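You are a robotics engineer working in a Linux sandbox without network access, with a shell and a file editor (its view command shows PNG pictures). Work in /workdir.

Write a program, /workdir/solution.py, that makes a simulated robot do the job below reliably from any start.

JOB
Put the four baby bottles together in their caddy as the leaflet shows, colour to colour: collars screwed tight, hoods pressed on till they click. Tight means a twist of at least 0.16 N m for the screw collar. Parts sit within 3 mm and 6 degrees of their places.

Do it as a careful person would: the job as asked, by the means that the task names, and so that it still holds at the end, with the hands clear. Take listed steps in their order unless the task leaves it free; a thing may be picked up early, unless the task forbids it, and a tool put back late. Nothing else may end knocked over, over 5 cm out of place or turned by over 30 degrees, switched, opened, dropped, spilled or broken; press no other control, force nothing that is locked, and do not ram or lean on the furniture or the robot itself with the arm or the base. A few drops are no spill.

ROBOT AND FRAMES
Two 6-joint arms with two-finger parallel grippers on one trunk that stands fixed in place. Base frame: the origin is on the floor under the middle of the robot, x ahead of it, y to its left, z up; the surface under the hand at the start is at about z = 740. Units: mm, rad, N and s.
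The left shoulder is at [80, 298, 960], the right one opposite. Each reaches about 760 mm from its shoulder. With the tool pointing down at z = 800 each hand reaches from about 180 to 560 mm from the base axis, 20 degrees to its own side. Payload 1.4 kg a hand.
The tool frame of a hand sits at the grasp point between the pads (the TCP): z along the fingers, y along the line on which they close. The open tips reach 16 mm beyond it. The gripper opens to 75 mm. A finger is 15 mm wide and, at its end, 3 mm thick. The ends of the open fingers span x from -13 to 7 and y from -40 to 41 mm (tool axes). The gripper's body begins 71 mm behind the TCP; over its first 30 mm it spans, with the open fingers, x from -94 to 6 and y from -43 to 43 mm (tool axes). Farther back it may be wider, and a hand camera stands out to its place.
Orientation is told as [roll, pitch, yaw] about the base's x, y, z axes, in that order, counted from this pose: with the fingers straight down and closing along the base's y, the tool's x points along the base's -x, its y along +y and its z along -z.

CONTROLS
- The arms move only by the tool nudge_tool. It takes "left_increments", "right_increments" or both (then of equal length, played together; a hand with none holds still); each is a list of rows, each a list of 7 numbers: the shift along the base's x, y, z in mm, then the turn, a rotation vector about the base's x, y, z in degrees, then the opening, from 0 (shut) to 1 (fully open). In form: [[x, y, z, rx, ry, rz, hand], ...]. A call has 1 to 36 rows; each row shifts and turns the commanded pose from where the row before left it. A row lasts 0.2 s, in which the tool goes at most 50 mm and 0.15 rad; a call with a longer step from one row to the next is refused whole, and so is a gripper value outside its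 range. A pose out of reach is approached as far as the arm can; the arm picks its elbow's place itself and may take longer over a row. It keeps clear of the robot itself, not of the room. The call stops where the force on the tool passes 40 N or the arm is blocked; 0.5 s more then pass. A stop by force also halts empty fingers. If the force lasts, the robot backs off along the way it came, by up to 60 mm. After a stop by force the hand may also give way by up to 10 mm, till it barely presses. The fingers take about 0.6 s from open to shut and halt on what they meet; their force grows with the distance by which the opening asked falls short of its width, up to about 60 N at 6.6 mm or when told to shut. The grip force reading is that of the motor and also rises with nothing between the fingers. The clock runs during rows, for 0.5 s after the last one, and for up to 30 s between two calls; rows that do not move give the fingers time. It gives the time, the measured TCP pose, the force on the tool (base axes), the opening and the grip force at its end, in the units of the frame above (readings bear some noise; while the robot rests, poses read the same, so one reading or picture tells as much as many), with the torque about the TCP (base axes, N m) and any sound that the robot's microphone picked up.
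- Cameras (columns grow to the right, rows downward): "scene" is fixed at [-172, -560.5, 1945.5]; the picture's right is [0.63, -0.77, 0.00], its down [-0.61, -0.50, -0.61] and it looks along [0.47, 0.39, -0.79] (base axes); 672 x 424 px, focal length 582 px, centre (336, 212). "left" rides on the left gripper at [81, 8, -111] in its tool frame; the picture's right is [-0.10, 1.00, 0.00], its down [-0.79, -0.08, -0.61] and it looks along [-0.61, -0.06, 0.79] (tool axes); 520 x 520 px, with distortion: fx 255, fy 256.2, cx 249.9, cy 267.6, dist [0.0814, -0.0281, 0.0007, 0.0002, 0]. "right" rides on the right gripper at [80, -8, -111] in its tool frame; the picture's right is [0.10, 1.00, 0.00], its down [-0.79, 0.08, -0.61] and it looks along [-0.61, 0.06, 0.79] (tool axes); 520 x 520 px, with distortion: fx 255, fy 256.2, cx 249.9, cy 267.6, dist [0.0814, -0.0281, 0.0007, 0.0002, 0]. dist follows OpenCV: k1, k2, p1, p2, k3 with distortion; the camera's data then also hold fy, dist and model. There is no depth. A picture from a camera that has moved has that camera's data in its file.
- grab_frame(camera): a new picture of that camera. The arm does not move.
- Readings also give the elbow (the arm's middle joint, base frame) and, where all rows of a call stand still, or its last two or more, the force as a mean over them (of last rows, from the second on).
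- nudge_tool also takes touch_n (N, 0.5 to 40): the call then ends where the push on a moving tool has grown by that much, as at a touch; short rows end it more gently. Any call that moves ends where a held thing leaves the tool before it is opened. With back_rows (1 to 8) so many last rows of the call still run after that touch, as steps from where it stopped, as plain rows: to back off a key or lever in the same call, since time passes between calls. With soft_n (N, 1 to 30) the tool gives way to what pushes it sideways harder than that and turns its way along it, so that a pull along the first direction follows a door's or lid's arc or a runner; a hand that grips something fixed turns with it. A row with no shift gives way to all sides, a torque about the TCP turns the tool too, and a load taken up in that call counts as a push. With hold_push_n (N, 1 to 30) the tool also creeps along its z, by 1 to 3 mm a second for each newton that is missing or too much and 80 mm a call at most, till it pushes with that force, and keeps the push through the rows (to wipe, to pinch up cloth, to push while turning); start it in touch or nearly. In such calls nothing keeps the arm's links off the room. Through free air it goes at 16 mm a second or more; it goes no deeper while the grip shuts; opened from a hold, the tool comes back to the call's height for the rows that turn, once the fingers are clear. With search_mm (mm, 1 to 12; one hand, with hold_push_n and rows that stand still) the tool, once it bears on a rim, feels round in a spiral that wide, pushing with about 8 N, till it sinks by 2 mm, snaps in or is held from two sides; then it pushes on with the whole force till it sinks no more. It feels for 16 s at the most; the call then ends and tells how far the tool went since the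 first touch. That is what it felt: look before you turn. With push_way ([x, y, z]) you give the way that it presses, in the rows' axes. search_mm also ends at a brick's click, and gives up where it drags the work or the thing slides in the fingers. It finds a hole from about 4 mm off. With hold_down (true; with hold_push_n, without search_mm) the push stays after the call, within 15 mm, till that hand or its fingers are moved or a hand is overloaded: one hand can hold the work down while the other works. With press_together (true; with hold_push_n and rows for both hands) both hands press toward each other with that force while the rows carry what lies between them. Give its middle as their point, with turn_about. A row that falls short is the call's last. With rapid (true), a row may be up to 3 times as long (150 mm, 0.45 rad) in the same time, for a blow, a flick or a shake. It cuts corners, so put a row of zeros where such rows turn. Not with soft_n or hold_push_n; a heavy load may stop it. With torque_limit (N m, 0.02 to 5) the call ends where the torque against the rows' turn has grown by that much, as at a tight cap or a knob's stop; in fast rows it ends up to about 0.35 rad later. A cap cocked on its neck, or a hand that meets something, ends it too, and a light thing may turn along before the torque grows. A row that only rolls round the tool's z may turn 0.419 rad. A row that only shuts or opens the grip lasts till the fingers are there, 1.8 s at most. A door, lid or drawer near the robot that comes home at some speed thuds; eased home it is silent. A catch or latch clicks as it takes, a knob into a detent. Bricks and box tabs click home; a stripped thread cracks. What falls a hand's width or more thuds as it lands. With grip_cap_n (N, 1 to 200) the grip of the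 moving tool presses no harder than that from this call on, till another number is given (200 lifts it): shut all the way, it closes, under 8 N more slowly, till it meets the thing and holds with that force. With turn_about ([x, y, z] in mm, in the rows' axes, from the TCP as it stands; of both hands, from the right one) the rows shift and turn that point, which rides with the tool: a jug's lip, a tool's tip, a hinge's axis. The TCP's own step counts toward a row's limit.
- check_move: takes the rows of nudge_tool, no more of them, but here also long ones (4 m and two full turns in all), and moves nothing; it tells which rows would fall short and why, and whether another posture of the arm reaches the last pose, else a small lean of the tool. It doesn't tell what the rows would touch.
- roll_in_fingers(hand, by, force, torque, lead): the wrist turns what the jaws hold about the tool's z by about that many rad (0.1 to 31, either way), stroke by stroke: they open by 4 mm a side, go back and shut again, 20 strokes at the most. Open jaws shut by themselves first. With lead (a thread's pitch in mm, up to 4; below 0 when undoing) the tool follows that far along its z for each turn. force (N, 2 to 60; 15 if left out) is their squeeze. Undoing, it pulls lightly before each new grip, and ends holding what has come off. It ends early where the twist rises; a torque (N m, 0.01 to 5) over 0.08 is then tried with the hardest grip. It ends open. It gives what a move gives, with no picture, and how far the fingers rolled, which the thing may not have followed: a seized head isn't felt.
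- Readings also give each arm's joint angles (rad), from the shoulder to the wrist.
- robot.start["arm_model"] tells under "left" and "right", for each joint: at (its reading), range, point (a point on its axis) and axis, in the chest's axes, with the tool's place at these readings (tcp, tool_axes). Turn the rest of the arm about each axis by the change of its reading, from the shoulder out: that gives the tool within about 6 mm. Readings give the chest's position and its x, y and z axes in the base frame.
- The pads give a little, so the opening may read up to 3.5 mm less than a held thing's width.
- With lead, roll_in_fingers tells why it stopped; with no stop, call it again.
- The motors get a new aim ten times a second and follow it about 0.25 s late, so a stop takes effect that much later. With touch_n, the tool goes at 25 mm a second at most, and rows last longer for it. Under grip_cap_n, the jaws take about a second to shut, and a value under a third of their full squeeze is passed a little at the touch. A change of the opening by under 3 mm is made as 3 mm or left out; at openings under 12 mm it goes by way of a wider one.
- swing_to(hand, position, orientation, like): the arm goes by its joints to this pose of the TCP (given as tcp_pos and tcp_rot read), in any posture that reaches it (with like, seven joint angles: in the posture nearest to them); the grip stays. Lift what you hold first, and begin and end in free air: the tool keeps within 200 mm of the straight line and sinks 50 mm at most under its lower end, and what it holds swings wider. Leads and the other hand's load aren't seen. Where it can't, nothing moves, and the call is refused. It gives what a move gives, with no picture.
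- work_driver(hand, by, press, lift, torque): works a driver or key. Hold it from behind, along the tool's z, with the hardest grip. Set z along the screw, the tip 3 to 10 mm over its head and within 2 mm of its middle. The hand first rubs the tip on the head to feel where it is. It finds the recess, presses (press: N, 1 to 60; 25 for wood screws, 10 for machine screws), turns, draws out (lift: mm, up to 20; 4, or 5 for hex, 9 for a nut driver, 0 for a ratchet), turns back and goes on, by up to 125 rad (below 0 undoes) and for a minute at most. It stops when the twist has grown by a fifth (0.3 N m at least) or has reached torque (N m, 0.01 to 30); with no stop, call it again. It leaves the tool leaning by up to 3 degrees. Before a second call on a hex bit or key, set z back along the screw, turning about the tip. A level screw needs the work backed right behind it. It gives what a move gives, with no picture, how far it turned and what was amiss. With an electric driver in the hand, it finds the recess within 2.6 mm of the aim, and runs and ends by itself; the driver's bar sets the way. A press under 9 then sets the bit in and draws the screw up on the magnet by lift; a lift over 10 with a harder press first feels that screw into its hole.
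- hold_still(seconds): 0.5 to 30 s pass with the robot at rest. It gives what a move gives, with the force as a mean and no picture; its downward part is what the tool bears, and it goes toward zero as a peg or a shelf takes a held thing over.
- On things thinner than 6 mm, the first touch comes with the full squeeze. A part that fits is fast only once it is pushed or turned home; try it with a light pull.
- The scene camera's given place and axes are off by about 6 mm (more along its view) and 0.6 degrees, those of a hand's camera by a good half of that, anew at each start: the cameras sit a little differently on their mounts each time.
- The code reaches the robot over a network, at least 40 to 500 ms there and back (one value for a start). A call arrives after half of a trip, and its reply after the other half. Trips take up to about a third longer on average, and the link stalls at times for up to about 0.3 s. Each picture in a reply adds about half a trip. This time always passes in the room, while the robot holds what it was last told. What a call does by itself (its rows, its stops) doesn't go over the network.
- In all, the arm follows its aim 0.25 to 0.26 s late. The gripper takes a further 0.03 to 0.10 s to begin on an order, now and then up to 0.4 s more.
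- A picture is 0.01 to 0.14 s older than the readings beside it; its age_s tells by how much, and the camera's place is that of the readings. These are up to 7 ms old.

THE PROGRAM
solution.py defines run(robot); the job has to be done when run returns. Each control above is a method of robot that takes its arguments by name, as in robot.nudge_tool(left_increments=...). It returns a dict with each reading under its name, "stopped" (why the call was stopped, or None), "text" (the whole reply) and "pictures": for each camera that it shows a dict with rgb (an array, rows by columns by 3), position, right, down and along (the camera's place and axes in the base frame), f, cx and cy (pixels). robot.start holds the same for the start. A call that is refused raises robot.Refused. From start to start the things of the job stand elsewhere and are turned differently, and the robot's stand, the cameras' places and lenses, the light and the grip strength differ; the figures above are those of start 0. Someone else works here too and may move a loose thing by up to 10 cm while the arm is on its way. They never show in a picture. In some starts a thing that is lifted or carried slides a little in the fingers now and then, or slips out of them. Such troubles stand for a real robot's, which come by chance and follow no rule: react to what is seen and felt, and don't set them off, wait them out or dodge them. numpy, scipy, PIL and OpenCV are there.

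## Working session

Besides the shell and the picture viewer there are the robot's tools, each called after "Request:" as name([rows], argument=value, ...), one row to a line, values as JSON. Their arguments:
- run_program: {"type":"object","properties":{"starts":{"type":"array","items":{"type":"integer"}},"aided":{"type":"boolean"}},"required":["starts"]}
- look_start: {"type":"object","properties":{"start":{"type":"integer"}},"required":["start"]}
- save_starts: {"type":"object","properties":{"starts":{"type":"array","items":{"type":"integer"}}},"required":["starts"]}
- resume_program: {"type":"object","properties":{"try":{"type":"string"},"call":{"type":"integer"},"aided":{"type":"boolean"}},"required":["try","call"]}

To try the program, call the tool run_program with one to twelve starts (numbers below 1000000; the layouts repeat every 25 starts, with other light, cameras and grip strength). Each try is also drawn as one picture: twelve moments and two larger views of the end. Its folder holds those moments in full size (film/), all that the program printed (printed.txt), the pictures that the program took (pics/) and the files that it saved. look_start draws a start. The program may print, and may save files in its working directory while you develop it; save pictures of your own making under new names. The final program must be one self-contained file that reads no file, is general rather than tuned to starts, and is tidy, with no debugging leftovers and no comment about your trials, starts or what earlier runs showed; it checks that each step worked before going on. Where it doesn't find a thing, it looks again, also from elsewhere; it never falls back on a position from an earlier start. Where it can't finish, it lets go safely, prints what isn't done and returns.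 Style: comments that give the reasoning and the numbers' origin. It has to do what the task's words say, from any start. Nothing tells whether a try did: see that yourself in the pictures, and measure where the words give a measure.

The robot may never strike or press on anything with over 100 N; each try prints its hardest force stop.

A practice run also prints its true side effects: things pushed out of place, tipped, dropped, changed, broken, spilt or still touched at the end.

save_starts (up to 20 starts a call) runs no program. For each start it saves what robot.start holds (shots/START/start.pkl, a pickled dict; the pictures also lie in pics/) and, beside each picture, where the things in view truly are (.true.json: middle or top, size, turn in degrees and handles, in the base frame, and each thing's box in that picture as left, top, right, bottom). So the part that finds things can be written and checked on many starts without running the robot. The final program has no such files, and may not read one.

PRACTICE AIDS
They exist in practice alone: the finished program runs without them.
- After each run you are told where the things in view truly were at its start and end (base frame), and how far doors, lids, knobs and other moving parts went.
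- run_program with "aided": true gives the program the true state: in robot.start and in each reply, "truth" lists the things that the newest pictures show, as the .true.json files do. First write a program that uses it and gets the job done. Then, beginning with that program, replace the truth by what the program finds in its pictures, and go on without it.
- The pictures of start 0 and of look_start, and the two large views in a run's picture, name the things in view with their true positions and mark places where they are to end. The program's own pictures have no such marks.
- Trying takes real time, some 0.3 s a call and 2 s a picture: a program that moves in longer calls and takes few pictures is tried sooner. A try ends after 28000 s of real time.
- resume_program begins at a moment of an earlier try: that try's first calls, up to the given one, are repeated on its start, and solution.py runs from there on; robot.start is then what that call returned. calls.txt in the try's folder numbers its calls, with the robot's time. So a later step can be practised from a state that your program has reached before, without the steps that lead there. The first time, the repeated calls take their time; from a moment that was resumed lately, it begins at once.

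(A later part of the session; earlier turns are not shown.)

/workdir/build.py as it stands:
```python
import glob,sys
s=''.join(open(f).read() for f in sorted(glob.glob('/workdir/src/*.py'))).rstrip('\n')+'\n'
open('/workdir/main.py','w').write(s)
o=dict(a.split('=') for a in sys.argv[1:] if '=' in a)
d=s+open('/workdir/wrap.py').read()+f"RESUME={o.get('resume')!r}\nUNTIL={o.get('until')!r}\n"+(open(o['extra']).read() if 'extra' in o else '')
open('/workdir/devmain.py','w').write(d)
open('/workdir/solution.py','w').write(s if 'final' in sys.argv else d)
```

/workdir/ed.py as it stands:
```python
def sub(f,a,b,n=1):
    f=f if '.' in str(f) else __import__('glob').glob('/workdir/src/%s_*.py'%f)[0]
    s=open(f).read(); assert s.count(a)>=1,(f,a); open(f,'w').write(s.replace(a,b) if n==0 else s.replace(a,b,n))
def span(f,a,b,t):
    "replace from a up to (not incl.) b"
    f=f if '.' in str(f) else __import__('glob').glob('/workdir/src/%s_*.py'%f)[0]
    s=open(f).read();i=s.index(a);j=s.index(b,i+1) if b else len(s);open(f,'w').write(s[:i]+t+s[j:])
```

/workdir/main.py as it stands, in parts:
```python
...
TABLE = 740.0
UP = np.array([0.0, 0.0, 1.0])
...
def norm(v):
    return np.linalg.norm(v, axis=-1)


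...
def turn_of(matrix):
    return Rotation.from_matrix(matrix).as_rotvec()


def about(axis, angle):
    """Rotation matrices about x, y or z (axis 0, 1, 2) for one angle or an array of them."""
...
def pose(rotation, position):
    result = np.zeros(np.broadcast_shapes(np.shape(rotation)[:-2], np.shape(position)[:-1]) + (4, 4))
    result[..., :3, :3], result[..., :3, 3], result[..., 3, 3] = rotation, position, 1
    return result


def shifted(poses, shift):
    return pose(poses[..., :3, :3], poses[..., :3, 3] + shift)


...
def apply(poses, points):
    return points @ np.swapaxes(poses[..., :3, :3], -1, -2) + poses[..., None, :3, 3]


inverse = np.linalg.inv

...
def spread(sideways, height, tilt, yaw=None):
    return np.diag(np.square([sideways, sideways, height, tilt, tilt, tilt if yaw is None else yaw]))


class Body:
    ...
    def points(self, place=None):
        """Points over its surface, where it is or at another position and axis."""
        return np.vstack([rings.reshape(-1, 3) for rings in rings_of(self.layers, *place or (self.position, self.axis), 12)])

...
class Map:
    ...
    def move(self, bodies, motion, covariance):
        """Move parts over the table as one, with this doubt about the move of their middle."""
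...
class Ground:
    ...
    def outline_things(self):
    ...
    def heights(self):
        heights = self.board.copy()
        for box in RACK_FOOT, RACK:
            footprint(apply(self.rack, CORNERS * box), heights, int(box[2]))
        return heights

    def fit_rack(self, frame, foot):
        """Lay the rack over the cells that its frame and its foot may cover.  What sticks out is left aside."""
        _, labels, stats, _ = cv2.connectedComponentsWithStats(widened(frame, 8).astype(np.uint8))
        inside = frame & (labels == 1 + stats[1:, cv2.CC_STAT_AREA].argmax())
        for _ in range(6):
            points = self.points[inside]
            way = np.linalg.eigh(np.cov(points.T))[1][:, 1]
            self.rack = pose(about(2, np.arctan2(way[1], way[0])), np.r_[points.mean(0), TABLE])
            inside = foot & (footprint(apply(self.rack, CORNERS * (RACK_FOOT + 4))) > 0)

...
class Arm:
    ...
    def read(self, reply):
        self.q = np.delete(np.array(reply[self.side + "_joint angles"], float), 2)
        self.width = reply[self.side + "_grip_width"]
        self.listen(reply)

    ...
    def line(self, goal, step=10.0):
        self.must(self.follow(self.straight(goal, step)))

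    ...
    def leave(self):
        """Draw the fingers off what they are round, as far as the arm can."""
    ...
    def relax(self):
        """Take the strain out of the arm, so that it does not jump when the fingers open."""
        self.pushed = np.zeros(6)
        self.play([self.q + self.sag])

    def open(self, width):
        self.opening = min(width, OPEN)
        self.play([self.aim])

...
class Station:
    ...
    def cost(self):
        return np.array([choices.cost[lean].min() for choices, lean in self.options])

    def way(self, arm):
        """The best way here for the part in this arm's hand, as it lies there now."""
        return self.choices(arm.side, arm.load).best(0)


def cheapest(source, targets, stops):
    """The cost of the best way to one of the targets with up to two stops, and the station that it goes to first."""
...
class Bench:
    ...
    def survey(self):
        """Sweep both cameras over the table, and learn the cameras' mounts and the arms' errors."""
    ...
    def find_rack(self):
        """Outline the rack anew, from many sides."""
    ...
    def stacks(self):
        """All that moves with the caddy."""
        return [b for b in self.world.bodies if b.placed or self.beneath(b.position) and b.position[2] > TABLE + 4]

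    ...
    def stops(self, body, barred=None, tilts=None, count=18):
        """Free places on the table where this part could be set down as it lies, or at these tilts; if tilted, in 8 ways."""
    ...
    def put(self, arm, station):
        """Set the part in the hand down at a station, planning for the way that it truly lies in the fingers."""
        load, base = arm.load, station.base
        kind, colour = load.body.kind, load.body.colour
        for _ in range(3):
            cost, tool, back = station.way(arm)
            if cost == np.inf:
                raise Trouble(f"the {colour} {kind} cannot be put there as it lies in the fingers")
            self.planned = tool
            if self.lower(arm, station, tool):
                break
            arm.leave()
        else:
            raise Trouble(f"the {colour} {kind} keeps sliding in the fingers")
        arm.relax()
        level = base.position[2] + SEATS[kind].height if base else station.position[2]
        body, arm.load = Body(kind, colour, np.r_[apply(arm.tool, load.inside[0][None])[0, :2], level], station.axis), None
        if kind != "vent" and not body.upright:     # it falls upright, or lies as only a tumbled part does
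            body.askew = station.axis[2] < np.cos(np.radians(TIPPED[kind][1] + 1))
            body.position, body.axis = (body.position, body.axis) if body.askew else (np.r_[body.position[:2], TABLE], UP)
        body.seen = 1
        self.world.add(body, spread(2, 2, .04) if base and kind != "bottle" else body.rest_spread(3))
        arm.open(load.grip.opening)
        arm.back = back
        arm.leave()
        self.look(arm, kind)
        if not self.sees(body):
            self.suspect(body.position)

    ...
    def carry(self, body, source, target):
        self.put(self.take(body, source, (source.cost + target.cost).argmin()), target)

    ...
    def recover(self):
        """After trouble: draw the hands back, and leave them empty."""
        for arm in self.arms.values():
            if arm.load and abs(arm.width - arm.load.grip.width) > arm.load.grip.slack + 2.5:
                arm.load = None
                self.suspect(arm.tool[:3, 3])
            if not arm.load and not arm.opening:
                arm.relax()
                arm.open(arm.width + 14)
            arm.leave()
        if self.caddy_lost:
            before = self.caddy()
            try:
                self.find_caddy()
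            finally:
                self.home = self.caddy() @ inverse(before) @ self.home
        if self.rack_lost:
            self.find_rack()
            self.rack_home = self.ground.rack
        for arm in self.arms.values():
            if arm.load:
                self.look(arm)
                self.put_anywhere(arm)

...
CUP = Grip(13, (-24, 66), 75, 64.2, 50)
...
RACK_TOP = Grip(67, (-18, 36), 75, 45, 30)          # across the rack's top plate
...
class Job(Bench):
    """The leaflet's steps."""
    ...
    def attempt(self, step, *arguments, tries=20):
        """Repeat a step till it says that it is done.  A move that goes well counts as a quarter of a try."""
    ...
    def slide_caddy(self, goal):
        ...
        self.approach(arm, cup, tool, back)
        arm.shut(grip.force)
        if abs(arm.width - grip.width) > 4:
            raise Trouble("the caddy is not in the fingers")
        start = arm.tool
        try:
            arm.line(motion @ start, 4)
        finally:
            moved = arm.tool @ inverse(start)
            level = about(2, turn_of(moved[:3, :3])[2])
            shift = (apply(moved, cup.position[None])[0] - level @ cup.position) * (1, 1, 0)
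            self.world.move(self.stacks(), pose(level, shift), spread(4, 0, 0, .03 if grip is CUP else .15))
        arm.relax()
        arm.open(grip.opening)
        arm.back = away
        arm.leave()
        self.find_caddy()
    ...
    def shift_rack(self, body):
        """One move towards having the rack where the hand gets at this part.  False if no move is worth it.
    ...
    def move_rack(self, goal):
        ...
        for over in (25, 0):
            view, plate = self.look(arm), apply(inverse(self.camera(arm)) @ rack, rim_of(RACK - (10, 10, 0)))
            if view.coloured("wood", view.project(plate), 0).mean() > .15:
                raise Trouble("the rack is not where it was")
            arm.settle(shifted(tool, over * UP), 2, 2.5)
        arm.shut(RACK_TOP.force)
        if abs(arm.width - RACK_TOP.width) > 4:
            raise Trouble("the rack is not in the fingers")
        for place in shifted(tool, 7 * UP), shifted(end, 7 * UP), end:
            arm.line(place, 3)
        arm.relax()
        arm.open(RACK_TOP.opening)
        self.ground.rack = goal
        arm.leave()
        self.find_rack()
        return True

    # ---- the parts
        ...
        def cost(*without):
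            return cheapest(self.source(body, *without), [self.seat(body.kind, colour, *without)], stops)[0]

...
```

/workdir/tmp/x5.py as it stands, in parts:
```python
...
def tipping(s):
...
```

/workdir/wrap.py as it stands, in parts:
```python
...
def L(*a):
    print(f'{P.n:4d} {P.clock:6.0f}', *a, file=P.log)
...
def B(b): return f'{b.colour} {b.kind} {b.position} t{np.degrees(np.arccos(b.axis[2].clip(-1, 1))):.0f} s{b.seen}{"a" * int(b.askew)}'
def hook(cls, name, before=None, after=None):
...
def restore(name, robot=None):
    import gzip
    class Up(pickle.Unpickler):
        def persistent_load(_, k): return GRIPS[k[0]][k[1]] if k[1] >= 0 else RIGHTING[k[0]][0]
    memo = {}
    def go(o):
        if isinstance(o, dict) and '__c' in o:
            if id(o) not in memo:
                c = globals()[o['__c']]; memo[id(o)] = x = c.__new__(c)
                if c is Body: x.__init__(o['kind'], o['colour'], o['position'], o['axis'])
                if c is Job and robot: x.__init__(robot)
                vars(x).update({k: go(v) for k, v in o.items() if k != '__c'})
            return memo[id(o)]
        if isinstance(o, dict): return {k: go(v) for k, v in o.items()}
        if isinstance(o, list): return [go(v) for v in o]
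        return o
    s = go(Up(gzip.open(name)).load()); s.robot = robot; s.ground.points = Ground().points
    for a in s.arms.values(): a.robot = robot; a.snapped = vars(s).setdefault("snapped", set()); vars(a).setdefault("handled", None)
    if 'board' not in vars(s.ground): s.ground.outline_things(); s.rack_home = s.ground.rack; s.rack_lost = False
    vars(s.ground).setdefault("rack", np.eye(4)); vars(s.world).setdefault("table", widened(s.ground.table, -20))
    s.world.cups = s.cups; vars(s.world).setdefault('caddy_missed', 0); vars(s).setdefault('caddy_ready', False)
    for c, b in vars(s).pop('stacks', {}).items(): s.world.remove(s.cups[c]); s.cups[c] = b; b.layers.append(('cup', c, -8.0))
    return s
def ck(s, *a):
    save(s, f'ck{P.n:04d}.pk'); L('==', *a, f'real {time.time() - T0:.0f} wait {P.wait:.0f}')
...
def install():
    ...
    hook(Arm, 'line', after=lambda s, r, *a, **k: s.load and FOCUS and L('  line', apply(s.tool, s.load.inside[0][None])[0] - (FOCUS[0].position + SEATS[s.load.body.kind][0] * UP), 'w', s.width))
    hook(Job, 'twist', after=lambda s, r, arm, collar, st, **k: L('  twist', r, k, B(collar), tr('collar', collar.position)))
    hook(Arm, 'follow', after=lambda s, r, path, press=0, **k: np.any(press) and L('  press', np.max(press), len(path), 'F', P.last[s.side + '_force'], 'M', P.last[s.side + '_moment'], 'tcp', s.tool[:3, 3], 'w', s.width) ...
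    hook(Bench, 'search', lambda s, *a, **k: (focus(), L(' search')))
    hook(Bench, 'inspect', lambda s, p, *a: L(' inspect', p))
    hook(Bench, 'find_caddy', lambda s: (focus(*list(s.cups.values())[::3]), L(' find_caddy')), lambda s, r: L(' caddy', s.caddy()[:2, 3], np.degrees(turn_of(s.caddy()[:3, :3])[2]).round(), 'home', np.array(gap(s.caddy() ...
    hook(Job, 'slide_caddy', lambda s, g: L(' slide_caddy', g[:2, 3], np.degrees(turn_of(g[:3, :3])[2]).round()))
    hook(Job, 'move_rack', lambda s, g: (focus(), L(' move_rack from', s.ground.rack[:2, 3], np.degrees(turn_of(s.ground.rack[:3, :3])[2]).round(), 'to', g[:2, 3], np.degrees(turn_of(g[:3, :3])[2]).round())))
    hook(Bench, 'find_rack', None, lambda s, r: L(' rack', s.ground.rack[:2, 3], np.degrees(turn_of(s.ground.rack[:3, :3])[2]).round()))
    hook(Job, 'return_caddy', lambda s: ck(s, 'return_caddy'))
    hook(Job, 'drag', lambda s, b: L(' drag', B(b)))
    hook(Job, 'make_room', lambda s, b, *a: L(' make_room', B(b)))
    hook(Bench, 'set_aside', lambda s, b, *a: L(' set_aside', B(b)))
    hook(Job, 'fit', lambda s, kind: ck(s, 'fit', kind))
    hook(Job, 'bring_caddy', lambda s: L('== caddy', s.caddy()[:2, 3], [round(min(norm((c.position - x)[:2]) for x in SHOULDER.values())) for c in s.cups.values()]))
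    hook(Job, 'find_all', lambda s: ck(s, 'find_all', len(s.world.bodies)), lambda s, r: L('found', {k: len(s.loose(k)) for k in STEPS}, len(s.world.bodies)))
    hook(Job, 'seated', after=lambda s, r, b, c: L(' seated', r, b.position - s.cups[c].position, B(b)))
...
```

```bash
cd /workdir && cat > tmp/e.py <<'EOF'
from ed import *
sub(4,'''            self.rack = pose(about(2, np.arctan2(way[1], way[0])), np.r_[points.mean(0), TABLE])''','''            way = way if way @ self.rack[:2, 0] >= 0 else -way
            self.rack = pose(about(2, np.arctan2(way[1], way[0])), np.r_[points.mean(0), TABLE])''')
sub(1,'''inverse = np.linalg.inv''','''def levelled(motion, point):
    """The motion along the table that takes this point, and turns it, as `motion` does seen from above."""
    rotation = about(2, turn_of(motion[:3, :3])[2])
    return pose(rotation, (apply(motion, point[None])[0] - rotation @ point) * (1, 1, 0))


inverse = np.linalg.inv''')
span(8,'''            moved = arm.tool @ inverse(start)''','''        arm.relax()''','''            moved = levelled(arm.tool @ inverse(start), cup.position)
            self.world.move(self.stacks(), moved, spread(4, 0, 0, .03 if grip is CUP else .15))
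''')
span(8,'''        for place in shifted(tool, 7 * UP), shifted(end''','''        self.find_rack()''','''        try:
            for place in shifted(tool, 7 * UP), shifted(end, 7 * UP), end:
                arm.line(place, 3)
        finally:
            self.ground.rack = levelled(arm.tool @ inverse(tool), rack[:3, 3]) @ rack
        arm.relax()
        arm.open(RACK_TOP.opening)
        arm.leave()
''')
sub(7,'''            self.find_rack()
            self.rack_home = self.ground.rack
''','''            before = self.ground.rack
            self.find_rack()
            self.rack_home = self.ground.rack @ inverse(before) @ self.rack_home
''')
sub('wrap.py',"hook(Bench, 'find_rack', None,","hook(Bench, 'find_rack', lambda s: L(' reckoned', s.ground.rack[:2, 3], np.degrees(turn_of(s.ground.rack[:3, :3])[2]).round()),")
EOF
./py tmp/e.py; cat tmp/x5.py
```

```text
def shape(s):
    R, Lf = s.arms['right'], s.arms['left']; room = s.room(); rng = np.random.default_rng(0)
    Lf.park(room)
    Q = rng.uniform(LOW + .15, HIGH - .15, (400000, 6)); Q[:, 2] = Q[:, 2].clip(.7, 9)
    T = s.world.tool('left', Q); ok = (T[:, 2, 3] > 900) & (T[:, 1, 3] > 130) & (T[:, 0, 3] > 260) & (T[:, 2, 2] < -.3); Q, T = Q[ok], T[ok]
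    ok = room.clearance('left', Q, OPEN) >= 25; Q, T = Q[ok], T[ok]; C = T @ s.world.mounts['left']
    for k, (yaw, w) in enumerate(((0, 75), (0, 36), (50, 75), (100, 75), (100, 36))):
        goal = pose(about(2, np.radians(yaw)) @ DOWN, np.array([400., -80, 930])); R.opening = w
        R.travel(R.joints([goal])[0], room)
        p = apply(R.tool, np.array([[-40., 0, -60]]))[0]; own = apply(inverse(C), p[None])[:, 0]
        cost = abs(norm(own) - 230) / 100 + 3 * norm(unit(own) - unit(np.array([0, -.35, 1]))) + 3 * norm(unit(p - C[:, :3, 3]) - (0, -1, 0))
        if not k: Lf.travel(Q[cost.argmin()], room); print(cost.min())
        v = s.picture(Lf); cam = s.camera(Lf); f = 3
        im = cv2.resize(np.clip(255 * (v.image / 255) ** .55, 0, 255).astype(np.uint8)[:, :, ::-1], None, fx=f, fy=f, interpolation=cv2.INTER_CUBIC)
        for x in v.project(apply(inverse(cam) @ R.tool, hand_points('right', R.width)[0])): cv2.circle(im, tuple(((x + .5) * f).astype(int)), 2, (0, 0, 255), -1)
        for x in v.project(apply(inverse(cam), wrist_points('right', R.q + s.world.rough_error(s.world.errors['right'])))): cv2.circle(im, tuple(((x + .5) * f).astype(int)), 2, (0, 255, 0), -1)
        cv2.imwrite(f'hand{k}.png', im); np.save(f'hand{k}.npy', inverse(cam) @ R.tool)
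def tipping(s):
    for kind, tilts in (('bottle', (90, 70, 50)), ('teat', (85, 70)), ('collar', (125, 110)), ('hood', (99, 70))):
        def tip():
            for body in sorted(s.loose(kind), key=lambda b: s.source(b).cost.min()):
                for tilt in tilts:
                    source = s.source(body); cost, first = cheapest(source, s.stops(body, tilts=[tilt], count=4), [])
                    if cost < 8:
                        L('TIPPING', kind, tilt); s.carry(body, source, first); return True
            L('cannot tip', kind); return True
        def right():
            s.fixed = s.ground.heights(); ck(s, 'right', kind)
            if not s.complete(kind):
                if not s.search(lambda: s.complete(kind), kind): raise Trouble('missing')
                return False
            for b in s.parts(kind):
                if b.tipped: s.stand_up(b); return False
            return True
        try: s.attempt(tip, tries=3); s.attempt(right, tries=4); print(kind, 'ok', P.n)
        except Trouble as t: print(kind, 'FAILED', P.n)
def experiment(s):
    s.survey(); s.attempt(s.find_all, tries=2)
    (shape if abs(s.robot.start['left_tcp_pos'][0] - 330.6) < .3 else tipping)(s)
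    raise KeyboardInterrupt
Job.work = experiment
```

```bash
cd /workdir && cat > tmp/e.py <<'EOF'
s=open('tmp/x5.py').read()
s=s[s.index('def tipping'):s.index('def experiment')].replace('s.fixed = s.ground.heights()','s.ground.outline_things()')
s+='''def racking(s, body):
    def step():
        s.ground.outline_things(); ck(s, 'rack')
        b = min(s.loose(body.kind), key=lambda b: norm(b.position - body.position))
        if s.shift_rack(b): return False
        source = s.source(b); cost, first = cheapest(source, s.stops(b, count=4), []); L('FETCH', B(b), cost)
        if cost < np.inf: s.carry(b, source, first)
        return True
    try: s.attempt(step, tries=4); print('rack ok', P.n)
    except Trouble: print('rack FAILED', P.n)
def experiment(s):
    s.survey(); s.attempt(s.find_all, tries=2)
    loose = [b for b in s.world.bodies if not b.placed]
    hard = [(s.source(b, *loose).cost.min(), b) for b in s.loose('vent') + s.loose('teat')]
    c, b = max(hard, key=lambda h: h[0])
    racking(s, b) if c > 3.5 else tipping(s)
    raise KeyboardInterrupt
Job.work = experiment
'''
open('tmp/x6.py','w').write(s)
EOF
python3 tmp/e.py; python3 build.py extra=tmp/x6.py
```

```text
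(no output)
```

Request:
run_program(starts=[16,17,18,22,21,8,9,12,13,20], aided=true)

```text
start 16: the program ran to its end; ended at 193 s after 89 calls; force stops 0; side effects: none; picture: runs/055_start16/film.png
truly, at the start (base frame, mm): bottle caddy middle [532.0, -40.0, 756.0], turned -90.0 degrees; baby bottle middle [633.0, 161.0, 790.0], turned -117.0 degrees; vent tube middle [520.0, -525.0, 753.0], turned 122.0 degrees; teat middle [650.0, -373.0, 760.0], turned -55.0 degrees; baby bottle middle [372.0, 268.0, 790.0], turned 58.0 degrees; vent tube middle [430.0, -513.0, 753.0], turned 8.0 degrees; teat middle [490.0, -339.0, 760.0], turned 4.0 degrees; baby bottle middle [408.0, 158.0, 790.0], turned -29.0 degrees; vent tube middle [422.0, -338.0, 753.0], turned -130.0 degrees; teat middle [573.0, -311.0, 760.0], turned 163.0 degrees; baby bottle middle [543.0, 211.0, 790.0], turned -170.0 degrees; vent tube middle [615.0, -467.0, 753.0], turned 50.0 degrees; teat middle [766.0, -288.0, 760.0], turned -25.0 degrees; screw collar middle [288.0, -367.0, 749.0], turned 74.0 degrees; bottle hood middle [285.0, 99.0, 764.0], turned 79.0 degrees; screw collar middle [414.0, -152.0, 749.0], turned -151.0 degrees
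truly, at the end (base frame, mm): bottle caddy middle [532.0, -40.0, 756.0], turned -90.0 degrees; baby bottle middle [633.0, 161.0, 790.0], turned -117.0 degrees; teat middle [650.0, -373.0, 760.0], turned -55.0 degrees; baby bottle middle [372.0, 268.0, 790.0], turned 58.0 degrees; vent tube middle [430.0, -513.0, 753.0], turned 8.0 degrees; baby bottle middle [408.0, 158.0, 790.0], turned -29.0 degrees; teat middle [573.0, -311.0, 760.0], turned 163.0 degrees; baby bottle middle [543.0, 211.0, 790.0], turned -170.0 degrees; vent tube middle [417.0, -67.0, 753.0], turned 150.0 degrees; teat middle [766.0, -288.0, 760.0], turned -25.0 degrees; screw collar middle [288.0, -367.0, 749.0], turned 74.0 degrees; bottle hood middle [285.0, 99.0, 764.0], turned 79.0 degrees; screw collar middle [414.0, -152.0, 749.0], turned -151.0 degrees; bottle hood middle [414.0, 70.0, 764.0], turned 76.0 degrees; screw collar middle [312.0, -210.0, 749.0], turned -13.0 degrees; bottle hood middle [567.0, 296.0, 764.0], turned 81.0 degrees
rack ok 89
END calls 89 clock 193 real 133 wait 94

start 17: the program ran to its end; ended at 194 s after 99 calls; force stops 0; side effects: none; picture: runs/055_start17/film.png
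truly, at the start (base frame, mm): bottle caddy middle [501.0, 47.0, 756.0], turned -96.0 degrees; baby bottle middle [643.0, 516.0, 790.0], turned 146.0 degrees; vent tube middle [518.0, -271.0, 753.0], turned -123.0 degrees; teat middle [655.0, -177.0, 760.0], turned 166.0 degrees; baby bottle middle [378.0, 219.0, 790.0], turned 178.0 degrees; vent tube middle [415.0, -219.0, 753.0], turned -31.0 degrees; teat middle [392.0, 132.0, 760.0], turned -7.0 degrees; baby bottle middle [445.0, 418.0, 790.0], turned 140.0 degrees; vent tube middle [613.0, -316.0, 753.0], turned 50.0 degrees; teat middle [424.0, -410.0, 760.0], turned 90.0 degrees; baby bottle middle [444.0, 548.0, 790.0], turned -82.0 degrees; vent tube middle [315.0, -164.0, 753.0], turned -62.0 degrees; teat middle [601.0, -16.0, 760.0], turned 89.0 degrees; screw collar middle [301.0, -307.0, 749.0], turned 101.0 degrees; bottle hood middle [262.0, 239.0, 764.0], turned -137.0 degrees; screw collar middle [740.0, -180.0, 749.0], turned -20.0 degrees
truly, at the end (base frame, mm): bottle caddy middle [501.0, 47.0, 756.0], turned -96.0 degrees; baby bottle middle [643.0, 516.0, 790.0], turned 146.0 degrees; vent tube middle [518.0, -271.0, 753.0], turned -123.0 degrees; teat middle [655.0, -177.0, 760.0], turned 166.0 degrees; baby bottle middle [378.0, 219.0, 790.0], turned 178.0 degrees; vent tube middle [415.0, -219.0, 753.0], turned -31.0 degrees; teat middle [392.0, 132.0, 760.0], turned -7.0 degrees; baby bottle middle [445.0, 418.0, 790.0], turned 140.0 degrees; vent tube middle [370.0, 25.0, 753.0], turned 135.0 degrees; teat middle [424.0, -410.0, 760.0], turned 90.0 degrees; baby bottle middle [444.0, 548.0, 790.0], turned -82.0 degrees; vent tube middle [315.0, -164.0, 753.0], turned -62.0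 degrees; teat middle [601.0, -16.0, 760.0], turned 89.0 degrees; screw collar middle [301.0, -307.0, 749.0], turned 101.0 degrees; bottle hood middle [262.0, 239.0, 764.0], turned -137.0 degrees; screw collar middle [740.0, -180.0, 749.0], turned -20.0 degrees
rack ok 99
END calls 99 clock 194 real 127 wait 95

start 18: the program ran to its end; ended at 235 s after 116 calls; force stops 0; side effects: none; picture: runs/055_start18/film.png
truly, at the start (base frame, mm): bottle caddy middle [520.0, 75.0, 756.0], turned -89.0 degrees; baby bottle middle [557.0, 360.0, 790.0], turned -158.0 degrees; vent tube middle [368.0, -251.0, 753.0], turned -179.0 degrees; teat middle [442.0, -158.0, 760.0], turned 23.0 degrees; baby bottle middle [404.0, 267.0, 790.0], turned 19.0 degrees; vent tube middle [410.0, -237.0, 753.0], turned 19.0 degrees; teat middle [647.0, -244.0, 760.0], turned 67.0 degrees; baby bottle middle [335.0, 465.0, 790.0], turned 107.0 degrees; vent tube middle [691.0, -365.0, 753.0], turned -105.0 degrees; teat middle [625.0, -61.0, 760.0], turned 106.0 degrees; baby bottle middle [459.0, 439.0, 790.0], turned -170.0 degrees; vent tube middle [289.0, -330.0, 753.0], turned 154.0 degrees; teat middle [566.0, -264.0, 760.0], turned 55.0 degrees; screw collar middle [377.0, 61.0, 749.0], turned -21.0 degrees; bottle hood middle [412.0, 181.0, 764.0], turned 174.0 degrees; screw collar middle [573.0, -152.0, 749.0], turned 77.0 degrees
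truly, at the end (base frame, mm): bottle caddy middle [520.0, 75.0, 756.0], turned -89.0 degrees; baby bottle middle [557.0, 360.0, 790.0], turned -158.0 degrees; vent tube middle [368.0, -251.0, 753.0], turned -179.0 degrees; teat middle [442.0, -158.0, 760.0], turned 23.0 degrees; baby bottle middle [404.0, 267.0, 790.0], turned 19.0 degrees; vent tube middle [410.0, -237.0, 753.0], turned 19.0 degrees; teat middle [647.0, -244.0, 760.0], turned 67.0 degrees; baby bottle middle [335.0, 465.0, 790.0], turned 107.0 degrees; vent tube middle [501.0, -235.0, 753.0], turned -95.0 degrees; teat middle [625.0, -61.0, 760.0], turned 106.0 degrees; baby bottle middle [459.0, 439.0, 790.0], turned -170.0 degrees; vent tube middle [289.0, -330.0, 753.0], turned 154.0 degrees; teat middle [566.0, -264.0, 760.0], turned 55.0 degrees; screw collar middle [573.0, -152.0, 749.0], turned 77.0 degrees; screw collar middle [418.0, -67.0, 749.0], turned -74.0 degrees; screw collar middle [305.0, -117.0, 749.0], turned -38.0 degrees
rack ok 116
END calls 116 clock 235 real 160 wait 113

start 22: the program ran to its end; ended at 197 s after 90 calls; force stops 0; side effects: none; picture: runs/055_start22/film.png
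truly, at the start (base frame, mm): bottle caddy middle [628.0, -81.0, 756.0], turned -94.0 degrees; baby bottle middle [568.0, 260.0, 790.0], turned 13.0 degrees; vent tube middle [468.0, -411.0, 755.0], turned -173.0 degrees; teat middle [479.0, -561.0, 760.0], turned -53.0 degrees; baby bottle middle [344.0, 69.0, 790.0], turned -6.0 degrees; vent tube middle [685.0, -422.0, 753.0], turned 28.0 degrees; teat middle [547.0, -303.0, 760.0], turned -86.0 degrees; baby bottle middle [457.0, 236.0, 790.0], turned -30.0 degrees; vent tube middle [335.0, -258.0, 753.0], turned 16.0 degrees; teat middle [699.0, -514.0, 760.0], turned 37.0 degrees; baby bottle middle [432.0, 136.0, 790.0], turned 95.0 degrees; vent tube middle [366.0, -490.0, 753.0], turned 154.0 degrees; teat middle [368.0, -372.0, 760.0], turned -123.0 degrees; screw collar middle [366.0, -171.0, 749.0], turned -134.0 degrees; bottle hood middle [635.0, 182.0, 764.0], turned -93.0 degrees; screw collar middle [422.0, -290.0, 749.0], turned 133.0 degrees
truly, at the end (base frame, mm): bottle caddy middle [628.0, -81.0, 756.0], turned -94.0 degrees; baby bottle middle [568.0, 260.0, 790.0], turned 13.0 degrees; vent tube middle [469.0, -411.0, 756.0], turned -170.0 degrees; vent tube middle [685.0, -422.0, 753.0], turned 28.0 degrees; baby bottle middle [457.0, 236.0, 790.0], turned -30.0 degrees; vent tube middle [335.0, -258.0, 753.0], turned 16.0 degrees; teat middle [512.0, 48.0, 760.0], turned 113.0 degrees; baby bottle middle [432.0, 136.0, 790.0], turned 95.0 degrees; vent tube middle [366.0, -490.0, 753.0], turned 154.0 degrees; teat middle [368.0, -372.0, 760.0], turned -123.0 degrees; screw collar middle [366.0, -171.0, 749.0], turned -134.0 degrees; bottle hood middle [635.0, 182.0, 764.0], turned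 -93.0 degrees; screw collar middle [422.0, -290.0, 749.0], turned 133.0 degrees; bottle hood middle [343.0, 229.0, 764.0], turned 130.0 degrees; screw collar middle [474.0, -53.0, 749.0], turned 137.0 degrees; bottle hood middle [544.0, 155.0, 764.0], turned 7.0 degrees
rack ok 90
END calls 90 clock 196 real 135 wait 98

start 21: the program ran to its end; ended at 599 s after 247 calls; force stops 0; side effects: none; picture: runs/055_start21/film.png
truly, at the start (base frame, mm): bottle caddy middle [551.0, 63.0, 756.0], turned -99.0 degrees; baby bottle middle [529.0, 304.0, 790.0], turned -45.0 degrees; vent tube middle [321.0, -34.0, 753.0], turned -106.0 degrees; teat middle [385.0, 80.0, 760.0], turned 166.0 degrees; baby bottle middle [417.0, 287.0, 790.0], turned 33.0 degrees; vent tube middle [629.0, -339.0, 753.0], turned 53.0 degrees; teat middle [308.0, -195.0, 760.0], turned 82.0 degrees; baby bottle middle [720.0, 484.0, 790.0], turned -17.0 degrees; vent tube middle [545.0, -166.0, 753.0], turned 31.0 degrees; teat middle [698.0, -222.0, 760.0], turned -43.0 degrees; baby bottle middle [353.0, 514.0, 790.0], turned -177.0 degrees; vent tube middle [487.0, -258.0, 755.0], turned -162.0 degrees; teat middle [401.0, -170.0, 760.0], turned 79.0 degrees; screw collar middle [466.0, -476.0, 749.0], turned 48.0 degrees; bottle hood middle [661.0, 320.0, 764.0], turned 76.0 degrees; screw collar middle [561.0, -410.0, 749.0], turned -88.0 degrees
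truly, at the end (base frame, mm): bottle caddy middle [551.0, 63.0, 756.0], turned -99.0 degrees; baby bottle middle [529.0, 304.0, 790.0], turned -45.0 degrees; vent tube middle [321.0, -34.0, 753.0], turned -106.0 degrees; teat middle [385.0, 80.0, 760.0], turned 166.0 degrees; baby bottle middle [420.0, 286.0, 790.0], turned 46.0 degrees; vent tube middle [629.0, -339.0, 753.0], turned 53.0 degrees; teat middle [322.0, -111.0, 760.0], turned 59.0 degrees; baby bottle middle [720.0, 484.0, 790.0], turned -17.0 degrees; vent tube middle [545.0, -166.0, 753.0], turned 31.0 degrees; teat middle [698.0, -222.0, 760.0], turned -43.0 degrees; baby bottle middle [353.0, 514.0, 790.0], turned -177.0 degrees; vent tube middle [487.0, -258.0, 755.0], turned -162.0 degrees; teat middle [401.0, -170.0, 760.0], turned 79.0 degrees; screw collar middle [466.0, -476.0, 749.0], turned 48.0 degrees; bottle hood middle [661.0, 320.0, 764.0], turned 76.0 degrees; screw collar middle [561.0, -410.0, 749.0], turned -88.0 degrees
bottle ok 87
Trying again: the tan teat is not where it was.
teat ok 144
collar ok 144
Trying again: the yellow hood is not where it was.
Trying again: missing.
hood ok 247
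END calls 247 clock 599 real 411 wait 266

start 8: the program ran to its end; ended at 668 s after 267 calls; force stops 0; side effects: none; picture: runs/055_start8/film.png
truly, at the start (base frame, mm): bottle caddy middle [536.0, -75.0, 756.0], turned -88.0 degrees; baby bottle middle [349.0, 65.0, 790.0], turned 152.0 degrees; vent tube middle [442.0, -265.0, 753.0], turned 98.0 degrees; teat middle [436.0, 38.0, 760.0], turned 70.0 degrees; baby bottle middle [487.0, 324.0, 790.0], turned -51.0 degrees; vent tube middle [520.0, -536.0, 753.0], turned 93.0 degrees; teat middle [533.0, -360.0, 760.0], turned -100.0 degrees; baby bottle middle [538.0, 154.0, 790.0], turned -66.0 degrees; vent tube middle [307.0, -362.0, 753.0], turned 104.0 degrees; teat middle [415.0, -63.0, 760.0], turned 155.0 degrees; baby bottle middle [679.0, 131.0, 790.0], turned -54.0 degrees; vent tube middle [242.0, -513.0, 753.0], turned 138.0 degrees; teat middle [649.0, -442.0, 760.0], turned -47.0 degrees; screw collar middle [303.0, -205.0, 749.0], turned 39.0 degrees; bottle hood middle [237.0, 118.0, 764.0], turned 138.0 degrees; screw collar middle [444.0, -352.0, 749.0], turned -72.0 degrees
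truly, at the end (base frame, mm): bottle caddy middle [536.0, -75.0, 756.0], turned -88.0 degrees; baby bottle middle [349.0, 61.0, 790.0], turned 153.0 degrees; vent tube middle [442.0, -265.0, 753.0], turned 98.0 degrees; teat middle [436.0, 38.0, 760.0], turned 70.0 degrees; baby bottle middle [489.0, 250.0, 790.0], turned -81.0 degrees; vent tube middle [520.0, -536.0, 753.0], turned 93.0 degrees; teat middle [351.0, -128.0, 760.0], turned 1.0 degrees; baby bottle middle [538.0, 154.0, 790.0], turned -66.0 degrees; vent tube middle [307.0, -362.0, 753.0], turned 104.0 degrees; teat middle [415.0, -63.0, 760.0], turned 155.0 degrees; baby bottle middle [679.0, 131.0, 790.0], turned -54.0 degrees; vent tube middle [242.0, -513.0, 753.0], turned 138.0 degrees; teat middle [649.0, -442.0, 760.0], turned -47.0 degrees; screw collar middle [303.0, -205.0, 749.0], turned 39.0 degrees; bottle hood middle [237.0, 118.0, 764.0], turned 138.0 degrees; screw collar middle [444.0, -352.0, 749.0], turned -72.0 degrees
bottle ok 85
teat ok 128
collar ok 128
Trying again: the pink hood is not where it was.
Trying again: missing.
Trying again: missing.
hood ok 267
END calls 267 clock 667 real 430 wait 290

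start 9: the program ran to its end; ended at 394 s after 182 calls; force stops 0; side effects: none; picture: runs/055_start9/film.png
truly, at the start (base frame, mm): bottle caddy middle [482.0, 60.0, 756.0], turned -90.0 degrees; baby bottle middle [376.0, 113.0, 790.0], turned -151.0 degrees; vent tube middle [327.0, -59.0, 753.0], turned -76.0 degrees; teat middle [404.0, -169.0, 760.0], turned 17.0 degrees; baby bottle middle [208.0, 344.0, 790.0], turned -135.0 degrees; vent tube middle [327.0, -244.0, 753.0], turned 54.0 degrees; teat middle [457.0, -416.0, 760.0], turned -106.0 degrees; baby bottle middle [344.0, 320.0, 790.0], turned 77.0 degrees; vent tube middle [368.0, -16.0, 753.0], turned 96.0 degrees; teat middle [575.0, 62.0, 760.0], turned 48.0 degrees; baby bottle middle [609.0, 427.0, 790.0], turned -15.0 degrees; vent tube middle [653.0, -230.0, 753.0], turned -76.0 degrees; teat middle [715.0, -243.0, 760.0], turned -124.0 degrees; screw collar middle [239.0, -212.0, 749.0], turned 37.0 degrees; bottle hood middle [308.0, 471.0, 764.0], turned -166.0 degrees; screw collar middle [602.0, -324.0, 749.0], turned 68.0 degrees
truly, at the end (base frame, mm): bottle caddy middle [482.0, 60.0, 756.0], turned -90.0 degrees; vent tube middle [327.0, -59.0, 753.0], turned -76.0 degrees; baby bottle middle [208.0, 344.0, 790.0], turned -135.0 degrees; vent tube middle [327.0, -244.0, 753.0], turned 54.0 degrees; teat middle [457.0, -416.0, 760.0], turned -106.0 degrees; baby bottle middle [596.0, -106.0, 790.0], turned 44.0 degrees; vent tube middle [368.0, -16.0, 753.0], turned 96.0 degrees; teat middle [575.0, 62.0, 760.0], turned 48.0 degrees; baby bottle middle [609.0, 427.0, 790.0], turned -15.0 degrees; vent tube middle [653.0, -230.0, 753.0],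 turned -76.0 degrees; teat middle [715.0, -243.0, 760.0], turned -124.0 degrees; screw collar middle [239.0, -212.0, 749.0], turned 37.0 degrees; bottle hood middle [374.0, -139.0, 764.0], turned 59.0 degrees; screw collar middle [602.0, -324.0, 749.0], turned 68.0 degrees; bottle hood middle [473.0, 477.0, 764.0], turned -9.0 degrees; screw collar middle [256.0, -318.0, 749.0], turned 50.0 degrees
bottle ok 86
teat ok 130
collar ok 130
hood ok 182
END calls 182 clock 394 real 298 wait 194

start 12: the program ran to its end; ended at 594 s after 237 calls; force stops 0; side effects: none; picture: runs/055_start12/film.png
truly, at the start (base frame, mm): bottle caddy middle [482.0, -90.0, 756.0], turned -90.0 degrees; baby bottle middle [360.0, -39.0, 790.0], turned -79.0 degrees; vent tube middle [544.0, -555.0, 753.0], turned -76.0 degrees; teat middle [272.0, -315.0, 760.0], turned -85.0 degrees; baby bottle middle [355.0, 74.0, 790.0], turned -128.0 degrees; vent tube middle [456.0, -559.0, 753.0], turned -66.0 degrees; teat middle [541.0, -379.0, 760.0], turned 64.0 degrees; baby bottle middle [674.0, 293.0, 790.0], turned 121.0 degrees; vent tube middle [341.0, -315.0, 753.0], turned 74.0 degrees; teat middle [398.0, -237.0, 760.0], turned 39.0 degrees; baby bottle middle [402.0, 231.0, 790.0], turned 36.0 degrees; vent tube middle [267.0, -540.0, 753.0], turned -174.0 degrees; teat middle [593.0, -269.0, 760.0], turned 96.0 degrees; screw collar middle [253.0, -389.0, 749.0], turned -17.0 degrees; bottle hood middle [292.0, 360.0, 764.0], turned -180.0 degrees; screw collar middle [261.0, -33.0, 749.0], turned 122.0 degrees
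truly, at the end (base frame, mm): bottle caddy middle [482.0, -90.0, 756.0], turned -90.0 degrees; baby bottle middle [360.0, -39.0, 790.0], turned -79.0 degrees; vent tube middle [544.0, -555.0, 753.0], turned -76.0 degrees; teat middle [272.0, -315.0, 760.0], turned -85.0 degrees; baby bottle middle [472.0, 152.0, 790.0], turned -33.0 degrees; vent tube middle [456.0, -559.0, 753.0], turned -66.0 degrees; teat middle [541.0, -379.0, 760.0], turned 64.0 degrees; baby bottle middle [674.0, 293.0, 790.0], turned 121.0 degrees; vent tube middle [341.0, -315.0, 753.0], turned 74.0 degrees; teat middle [368.0, -224.0, 760.0], turned 63.0 degrees; baby bottle middle [397.0, 292.0, 790.0], turned 36.0 degrees; vent tube middle [267.0, -540.0, 753.0], turned -174.0 degrees; teat middle [593.0, -269.0, 760.0], turned 96.0 degrees; screw collar middle [253.0, -389.0, 749.0], turned -17.0 degrees; bottle hood middle [292.0, 360.0, 764.0], turned -180.0 degrees; screw collar middle [261.0, -33.0, 749.0], turned 122.0 degrees
bottle ok 89
Trying again: the tan teat is not where it was.
teat ok 148
collar ok 148
Trying again: missing.
hood ok 237
END calls 237 clock 593 real 375 wait 252

start 13: the program ran to its end; ended at 587 s after 237 calls; force stops 0; side effects: none; picture: runs/055_start13/film.png
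truly, at the start (base frame, mm): bottle caddy middle [547.0, 109.0, 756.0], turned 80.0 degrees; baby bottle middle [733.0, 399.0, 790.0], turned -177.0 degrees; vent tube middle [269.0, 44.0, 753.0], turned -15.0 degrees; teat middle [381.0, 239.0, 760.0], turned -2.0 degrees; baby bottle middle [326.0, 145.0, 790.0], turned -89.0 degrees; vent tube middle [592.0, -221.0, 755.0], turned 171.0 degrees; teat middle [473.0, -109.0, 760.0], turned 47.0 degrees; baby bottle middle [505.0, 577.0, 790.0], turned -142.0 degrees; vent tube middle [440.0, -362.0, 753.0], turned 118.0 degrees; teat middle [301.0, -366.0, 760.0], turned -178.0 degrees; baby bottle middle [427.0, 377.0, 790.0], turned -75.0 degrees; vent tube middle [611.0, -379.0, 753.0], turned -131.0 degrees; teat middle [664.0, -194.0, 760.0], turned 178.0 degrees; screw collar middle [315.0, -236.0, 749.0], turned 78.0 degrees; bottle hood middle [550.0, 433.0, 764.0], turned 28.0 degrees; screw collar middle [400.0, -184.0, 749.0], turned 95.0 degrees
truly, at the end (base frame, mm): bottle caddy middle [547.0, 109.0, 756.0], turned 80.0 degrees; baby bottle middle [733.0, 399.0, 790.0], turned -177.0 degrees; vent tube middle [269.0, 44.0, 753.0], turned -15.0 degrees; teat middle [381.0, 239.0, 760.0], turned -2.0 degrees; baby bottle middle [354.0, 320.0, 790.0], turned -112.0 degrees; vent tube middle [592.0, -221.0, 755.0], turned 171.0 degrees; teat middle [473.0, -109.0, 760.0], turned 47.0 degrees; baby bottle middle [505.0, 577.0, 790.0], turned -142.0 degrees; vent tube middle [440.0, -362.0, 753.0], turned 118.0 degrees; teat middle [446.0, 188.0, 760.0], turned 176.0 degrees; baby bottle middle [427.0, 377.0, 790.0], turned -75.0 degrees; vent tube middle [611.0, -379.0, 753.0], turned -131.0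 degrees; teat middle [664.0, -194.0, 760.0], turned 178.0 degrees; screw collar middle [315.0, -236.0, 749.0], turned 78.0 degrees; bottle hood middle [550.0, 433.0, 764.0], turned 28.0 degrees; screw collar middle [400.0, -184.0, 749.0], turned 95.0 degrees
bottle ok 86
Trying again: the tan teat is not where it was.
teat ok 143
collar ok 143
hood ok 237
END calls 237 clock 586 real 404 wait 261

start 20: the program ran to its end; ended at 368 s after 172 calls; force stops 0; side effects: none; picture: runs/055_start20/film.png
truly, at the start (base frame, mm): bottle caddy middle [510.0, 31.0, 756.0], turned -78.0 degrees; baby bottle middle [275.0, 57.0, 790.0], turned 11.0 degrees; vent tube middle [361.0, -182.0, 753.0], turned -74.0 degrees; teat middle [676.0, -353.0, 760.0], turned 166.0 degrees; baby bottle middle [717.0, 362.0, 790.0], turned 33.0 degrees; vent tube middle [358.0, -120.0, 753.0], turned 140.0 degrees; teat middle [688.0, -260.0, 760.0], turned 162.0 degrees; baby bottle middle [451.0, 332.0, 790.0], turned -150.0 degrees; vent tube middle [417.0, -480.0, 753.0], turned 63.0 degrees; teat middle [594.0, -201.0, 760.0], turned 20.0 degrees; baby bottle middle [566.0, 427.0, 790.0], turned -40.0 degrees; vent tube middle [341.0, -259.0, 753.0], turned 72.0 degrees; teat middle [505.0, -207.0, 760.0], turned 160.0 degrees; screw collar middle [247.0, -228.0, 749.0], turned 87.0 degrees; bottle hood middle [429.0, 435.0, 764.0], turned 67.0 degrees; screw collar middle [281.0, -104.0, 749.0], turned -5.0 degrees
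truly, at the end (base frame, mm): bottle caddy middle [510.0, 31.0, 756.0], turned -78.0 degrees; baby bottle middle [346.0, 53.0, 790.0], turned -51.0 degrees; vent tube middle [361.0, -182.0, 753.0], turned -74.0 degrees; teat middle [676.0, -353.0, 760.0], turned 166.0 degrees; baby bottle middle [717.0, 362.0, 790.0], turned 33.0 degrees; vent tube middle [358.0, -120.0, 753.0], turned 140.0 degrees; teat middle [688.0, -260.0, 760.0], turned 162.0 degrees; baby bottle middle [451.0, 332.0, 790.0], turned -150.0 degrees; vent tube middle [417.0, -480.0, 753.0], turned 63.0 degrees; teat middle [594.0, -201.0, 760.0], turned 20.0 degrees; baby bottle middle [566.0, 427.0, 790.0], turned -40.0 degrees; vent tube middle [341.0, -259.0, 753.0], turned 72.0 degrees; teat middle [296.0, 133.0, 752.0], turned -25.0 degrees; screw collar middle [247.0, -228.0, 749.0], turned 87.0 degrees; bottle hood middle [429.0, 435.0, 764.0], turned 67.0 degrees; screw collar middle [281.0, -104.0, 749.0], turned -5.0 degrees
Trying again: the teal bottle is not where it was.
bottle ok 104
teat ok 127
collar ok 127
hood ok 172
END calls 172 clock 368 real 268 wait 175
```

```bash
cd /workdir; for s in 16 17 18 22; do echo "-- $s"; W=170 ./lg 055_start$s 0 9999 'rack|reckoned|FETCH|TROUBLE|!!|shut|aside|take' | grep -v '=='; done
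```

```text
-- 16
 44 97 move_rack from [473.4 -427.6] -0.0 to [435.4 -427.6] -0.0
 50 114 shut 43.8 27.2
 56 125 reckoned [434.9 -427.6] -1.0
 68 150 rack [435.3 -427.1] -0.0
 68 150 FETCH blue vent [632.8 -496.4 759.8] t79 s11 0.21986006502212563
 68 150 take grip -46 lean 102.0 open 22 cost 0.1 0.1 RELAY [441.2 -48.8 759.5] [0.7 0.7 0.2]
 77 171 shut 8.4 27.9
-- 17
 46 90 move_rack from [470.6 -339.2] -3.0 to [489.6 -372.1] -14.0
 52 105 shut 43.7 30.0
 58 115 reckoned [490.2 -372.4] -15.0
 70 142 rack [488.7 -372.7] -15.0
 70 142 FETCH blue vent [634. -346.1 760.1] t79 s13 0.21301914615248552
 70 142 take grip -46 lean 102.0 open 22 cost 0.1 0.1 RELAY [396.2 41.2 759.5] [0.7 0.7 0.2]
 88 174 shut 8.3 32.0
-- 18
 72 153 move_rack from [514.3 -346.7] -1.0 to [495.3 -379.6] -12.0
 78 170 shut 43.8 28.2
 84 179 reckoned [495.4 -380.6] -12.0
 96 202 rack [496.4 -377.9] -12.0
 96 202 FETCH blue vent [663.8 -360.6 760.] t78 s11 1.405627980004994
 96 202 take grip 2.7 lean -42.0 open 36 cost 0.8 0.6 RELAY [474.1 -240. 759.9] [-1. 0. 0.2]
 105 219 shut 23.4 16.1
-- 22
 44 96 move_rack from [521.6 -475.3] -0.0 to [521.6 -513.3] -22.0
 50 113 shut 43.7 29.6
 56 124 reckoned [521.1 -512.5] -22.0
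 68 150 rack [520.7 -510.6] -21.0
 68 150 FETCH tan teat [694.7 -514.1 740.] t0 s10 0.8899182809169204
 68 150 take grip 26 lean 54.0 open 34 cost 0.4 0.4 RELAY [505. 45. 739.5] [0. 0. 1.]
 78 173 shut 7.4 18.0
```

```bash
cd /workdir && for s in 21 8 9 12 13 20; do echo "-- $s"; W=110 ./lg 055_start$s 0 9999 'TIPPING|STAND_UP|TROUBLE|!!|cannot|SLID|search' | cut -c1-5,12- ; done
```

```text
-- 21
 36 5ch
 44 8ING bottle 90
 63 1ND_UP pink bottle [290.4 -68.1 767.] t90 s2a
 87 1PING teat 85
 109 arch
 111 AND_UP tan teat [355.5 148.9 760.3] t116 s2a
 116 OUBLE the tan teat is not where it was
 117 arch
 121 AND_UP tan teat [356. 149.4 760.9] t116 s2a
 142 arch
 144 nnot tip collar
 144 PPING hood 70
 166 arch
 168 AND_UP yellow hood [312.4 -238.1 768.9] t99 s2a
 173 OUBLE the yellow hood is not where it was
 174 arch
 183 AND_UP yellow hood [312. -238.4 768.9] t98 s2a
 204 arch
 238 OUBLE missing
 238 arch
-- 8
 36 6ch
 43 8ING bottle 90
 62 1ND_UP pink bottle [406.2 161.6 767.2] t90 s2a
 83 1rch
 85 1PING teat 85
 106 arch
 108 AND_UP tan teat [268.8 20.5 760.1] t115 s2a
 128 nnot tip collar
 128 PPING hood 70
 148 AND_UP pink hood [280.2 -1.2 767.1] t90 s2a
 152 OUBLE the pink hood is not where it was
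 153 arch
 157 AND_UP pink hood [280.2 -1.6 769.1] t99 s2a
 170 ID
 172 ID
 182 arch
 215 OUBLE missing
 215 arch
 248 OUBLE missing
 248 arch
-- 9
 36 6ch
 44 9ING bottle 90
 64 1ND_UP yellow bottle [258. -147.6 767.] t90 s2a
 86 1PING teat 85
 107 arch
 109 AND_UP tan teat [347.9 -123.2 760.2] t115 s2a
 130 nnot tip collar
 130 PPING hood 99
 151 AND_UP teal hood [371.3 276.7 769.4] t99 s2a
 173 arch
-- 12
 36 7ch
 44 1PING bottle 90
 67 1ND_UP pink bottle [240.4 61.5 767.3] t90 s2a
 89 2PING teat 85
 111 arch
 113 AND_UP tan teat [363.5 127.4 760.1] t115 s2a
 117 OUBLE the tan teat is not where it was
 118 arch
 122 AND_UP tan teat [363.5 127.6 760.9] t114 s2a
 148 nnot tip collar
 148 PPING hood 70
 174 arch
 176 AND_UP pink hood [273.1 60.1 768.9] t99 s2a
 197 arch
 229 OUBLE missing
 229 arch
-- 13
 36 6ch
 44 9ING bottle 90
 64 1ND_UP pink bottle [287.8 -104.5 767.2] t90 s2a
 86 1PING teat 85
 107 arch
 109 AND_UP tan teat [342.7 -116.5 760.2] t116 s2a
 114 OUBLE the tan teat is not where it was
 115 arch
 119 AND_UP tan teat [343.4 -116.7 760.2] t113 s2a
 143 nnot tip collar
 143 PPING hood 70
 164 arch
 168 AND_UP yellow hood [335.2 98. 788.] t179 s2a
 188 arch
 190 AND_UP yellow hood [425.3 97.3 769.4] t99 s2a
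 213 arch
-- 20
 36 5ch
 45 8ING bottle 90
 66 1ND_UP teal bottle [389.8 21.1 766.8] t90 s2a
 71 1UBLE the teal bottle is not where it was
 72 1rch
 80 1ND_UP teal bottle [389.6 21.3 766.9] t89 s2a
 104 PPING teat 85
 127 nnot tip collar
 127 PPING hood 70
 147 arch
 149 AND_UP pink hood [336.4 386.6 769.5] t100 s2a
 170 arch
```

```bash
cd /workdir && W=210 ./lg 055_start21 183 212 '.' | cut -c1-5,12-; W=210 ./lg 055_start21 240 250 '.' | cut -c1-5,12-
```

```text
 183 ok r n11
 183  right hood real 321 wait 202
 183 AND_UP yellow hood [312. -238.4 768.9] t98 s2a
 183 ke grip 8 lean 60.0 open 72 cost 1.2 0.4 RELAY [381.9 161.9 745.1] [0.1 0.1 1.]
 183 proach right yellow hood [312. -238.4 768.9] t98 s2a q [49. 102. 148. 123. 184. -25.]
 185 ok r n4 | +yellow hood [312.3 -238. 769.] t99 s3a 
 187 ok r n4 | +yellow hood [312.3 -238.1 769.2] t100 s4a 
 189 ok r n2 | +yellow hood [312.3 -238.1 769.1] t99 s5a 
 191 ok r n2 | +yellow hood [312.4 -238.1 769.] t99 s6a 
 192 ut 50.9 9.6
 193 ne [-0.7 -0.7 -82.7] w 50.9
 194 ok r n1 load ok in [15.9 0.1 17.7] a-60.4 w50.9 at [312.4 -237.6 788.4] 0.70/67 0.74/85 | Xyellow hood [312.4 -238.1 769.] t99 s6a 
 194 t q [100. 86. 168. -30. 171. 12.] [381.9 161.9 745.1] [0.1 0.1 1.]
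 196 ok r n7 load UNSEEN in [15.9 0.1 17.7] a-60.4 w50.2 at [380.7 160.8 771.8] 0.74/85 -
 204 ok r n7 | -yellow hood [381.8 161.7 745.1] t11 s1 
 204  right hood real 354 wait 223
 204 arch
 206 ok r n12
 208 ok r n14
 211 ok l n7
 241 ok l n2
 244 ok r n4
 247 ok l n9
 247  right hood real 411 wait 266
 247 D
```

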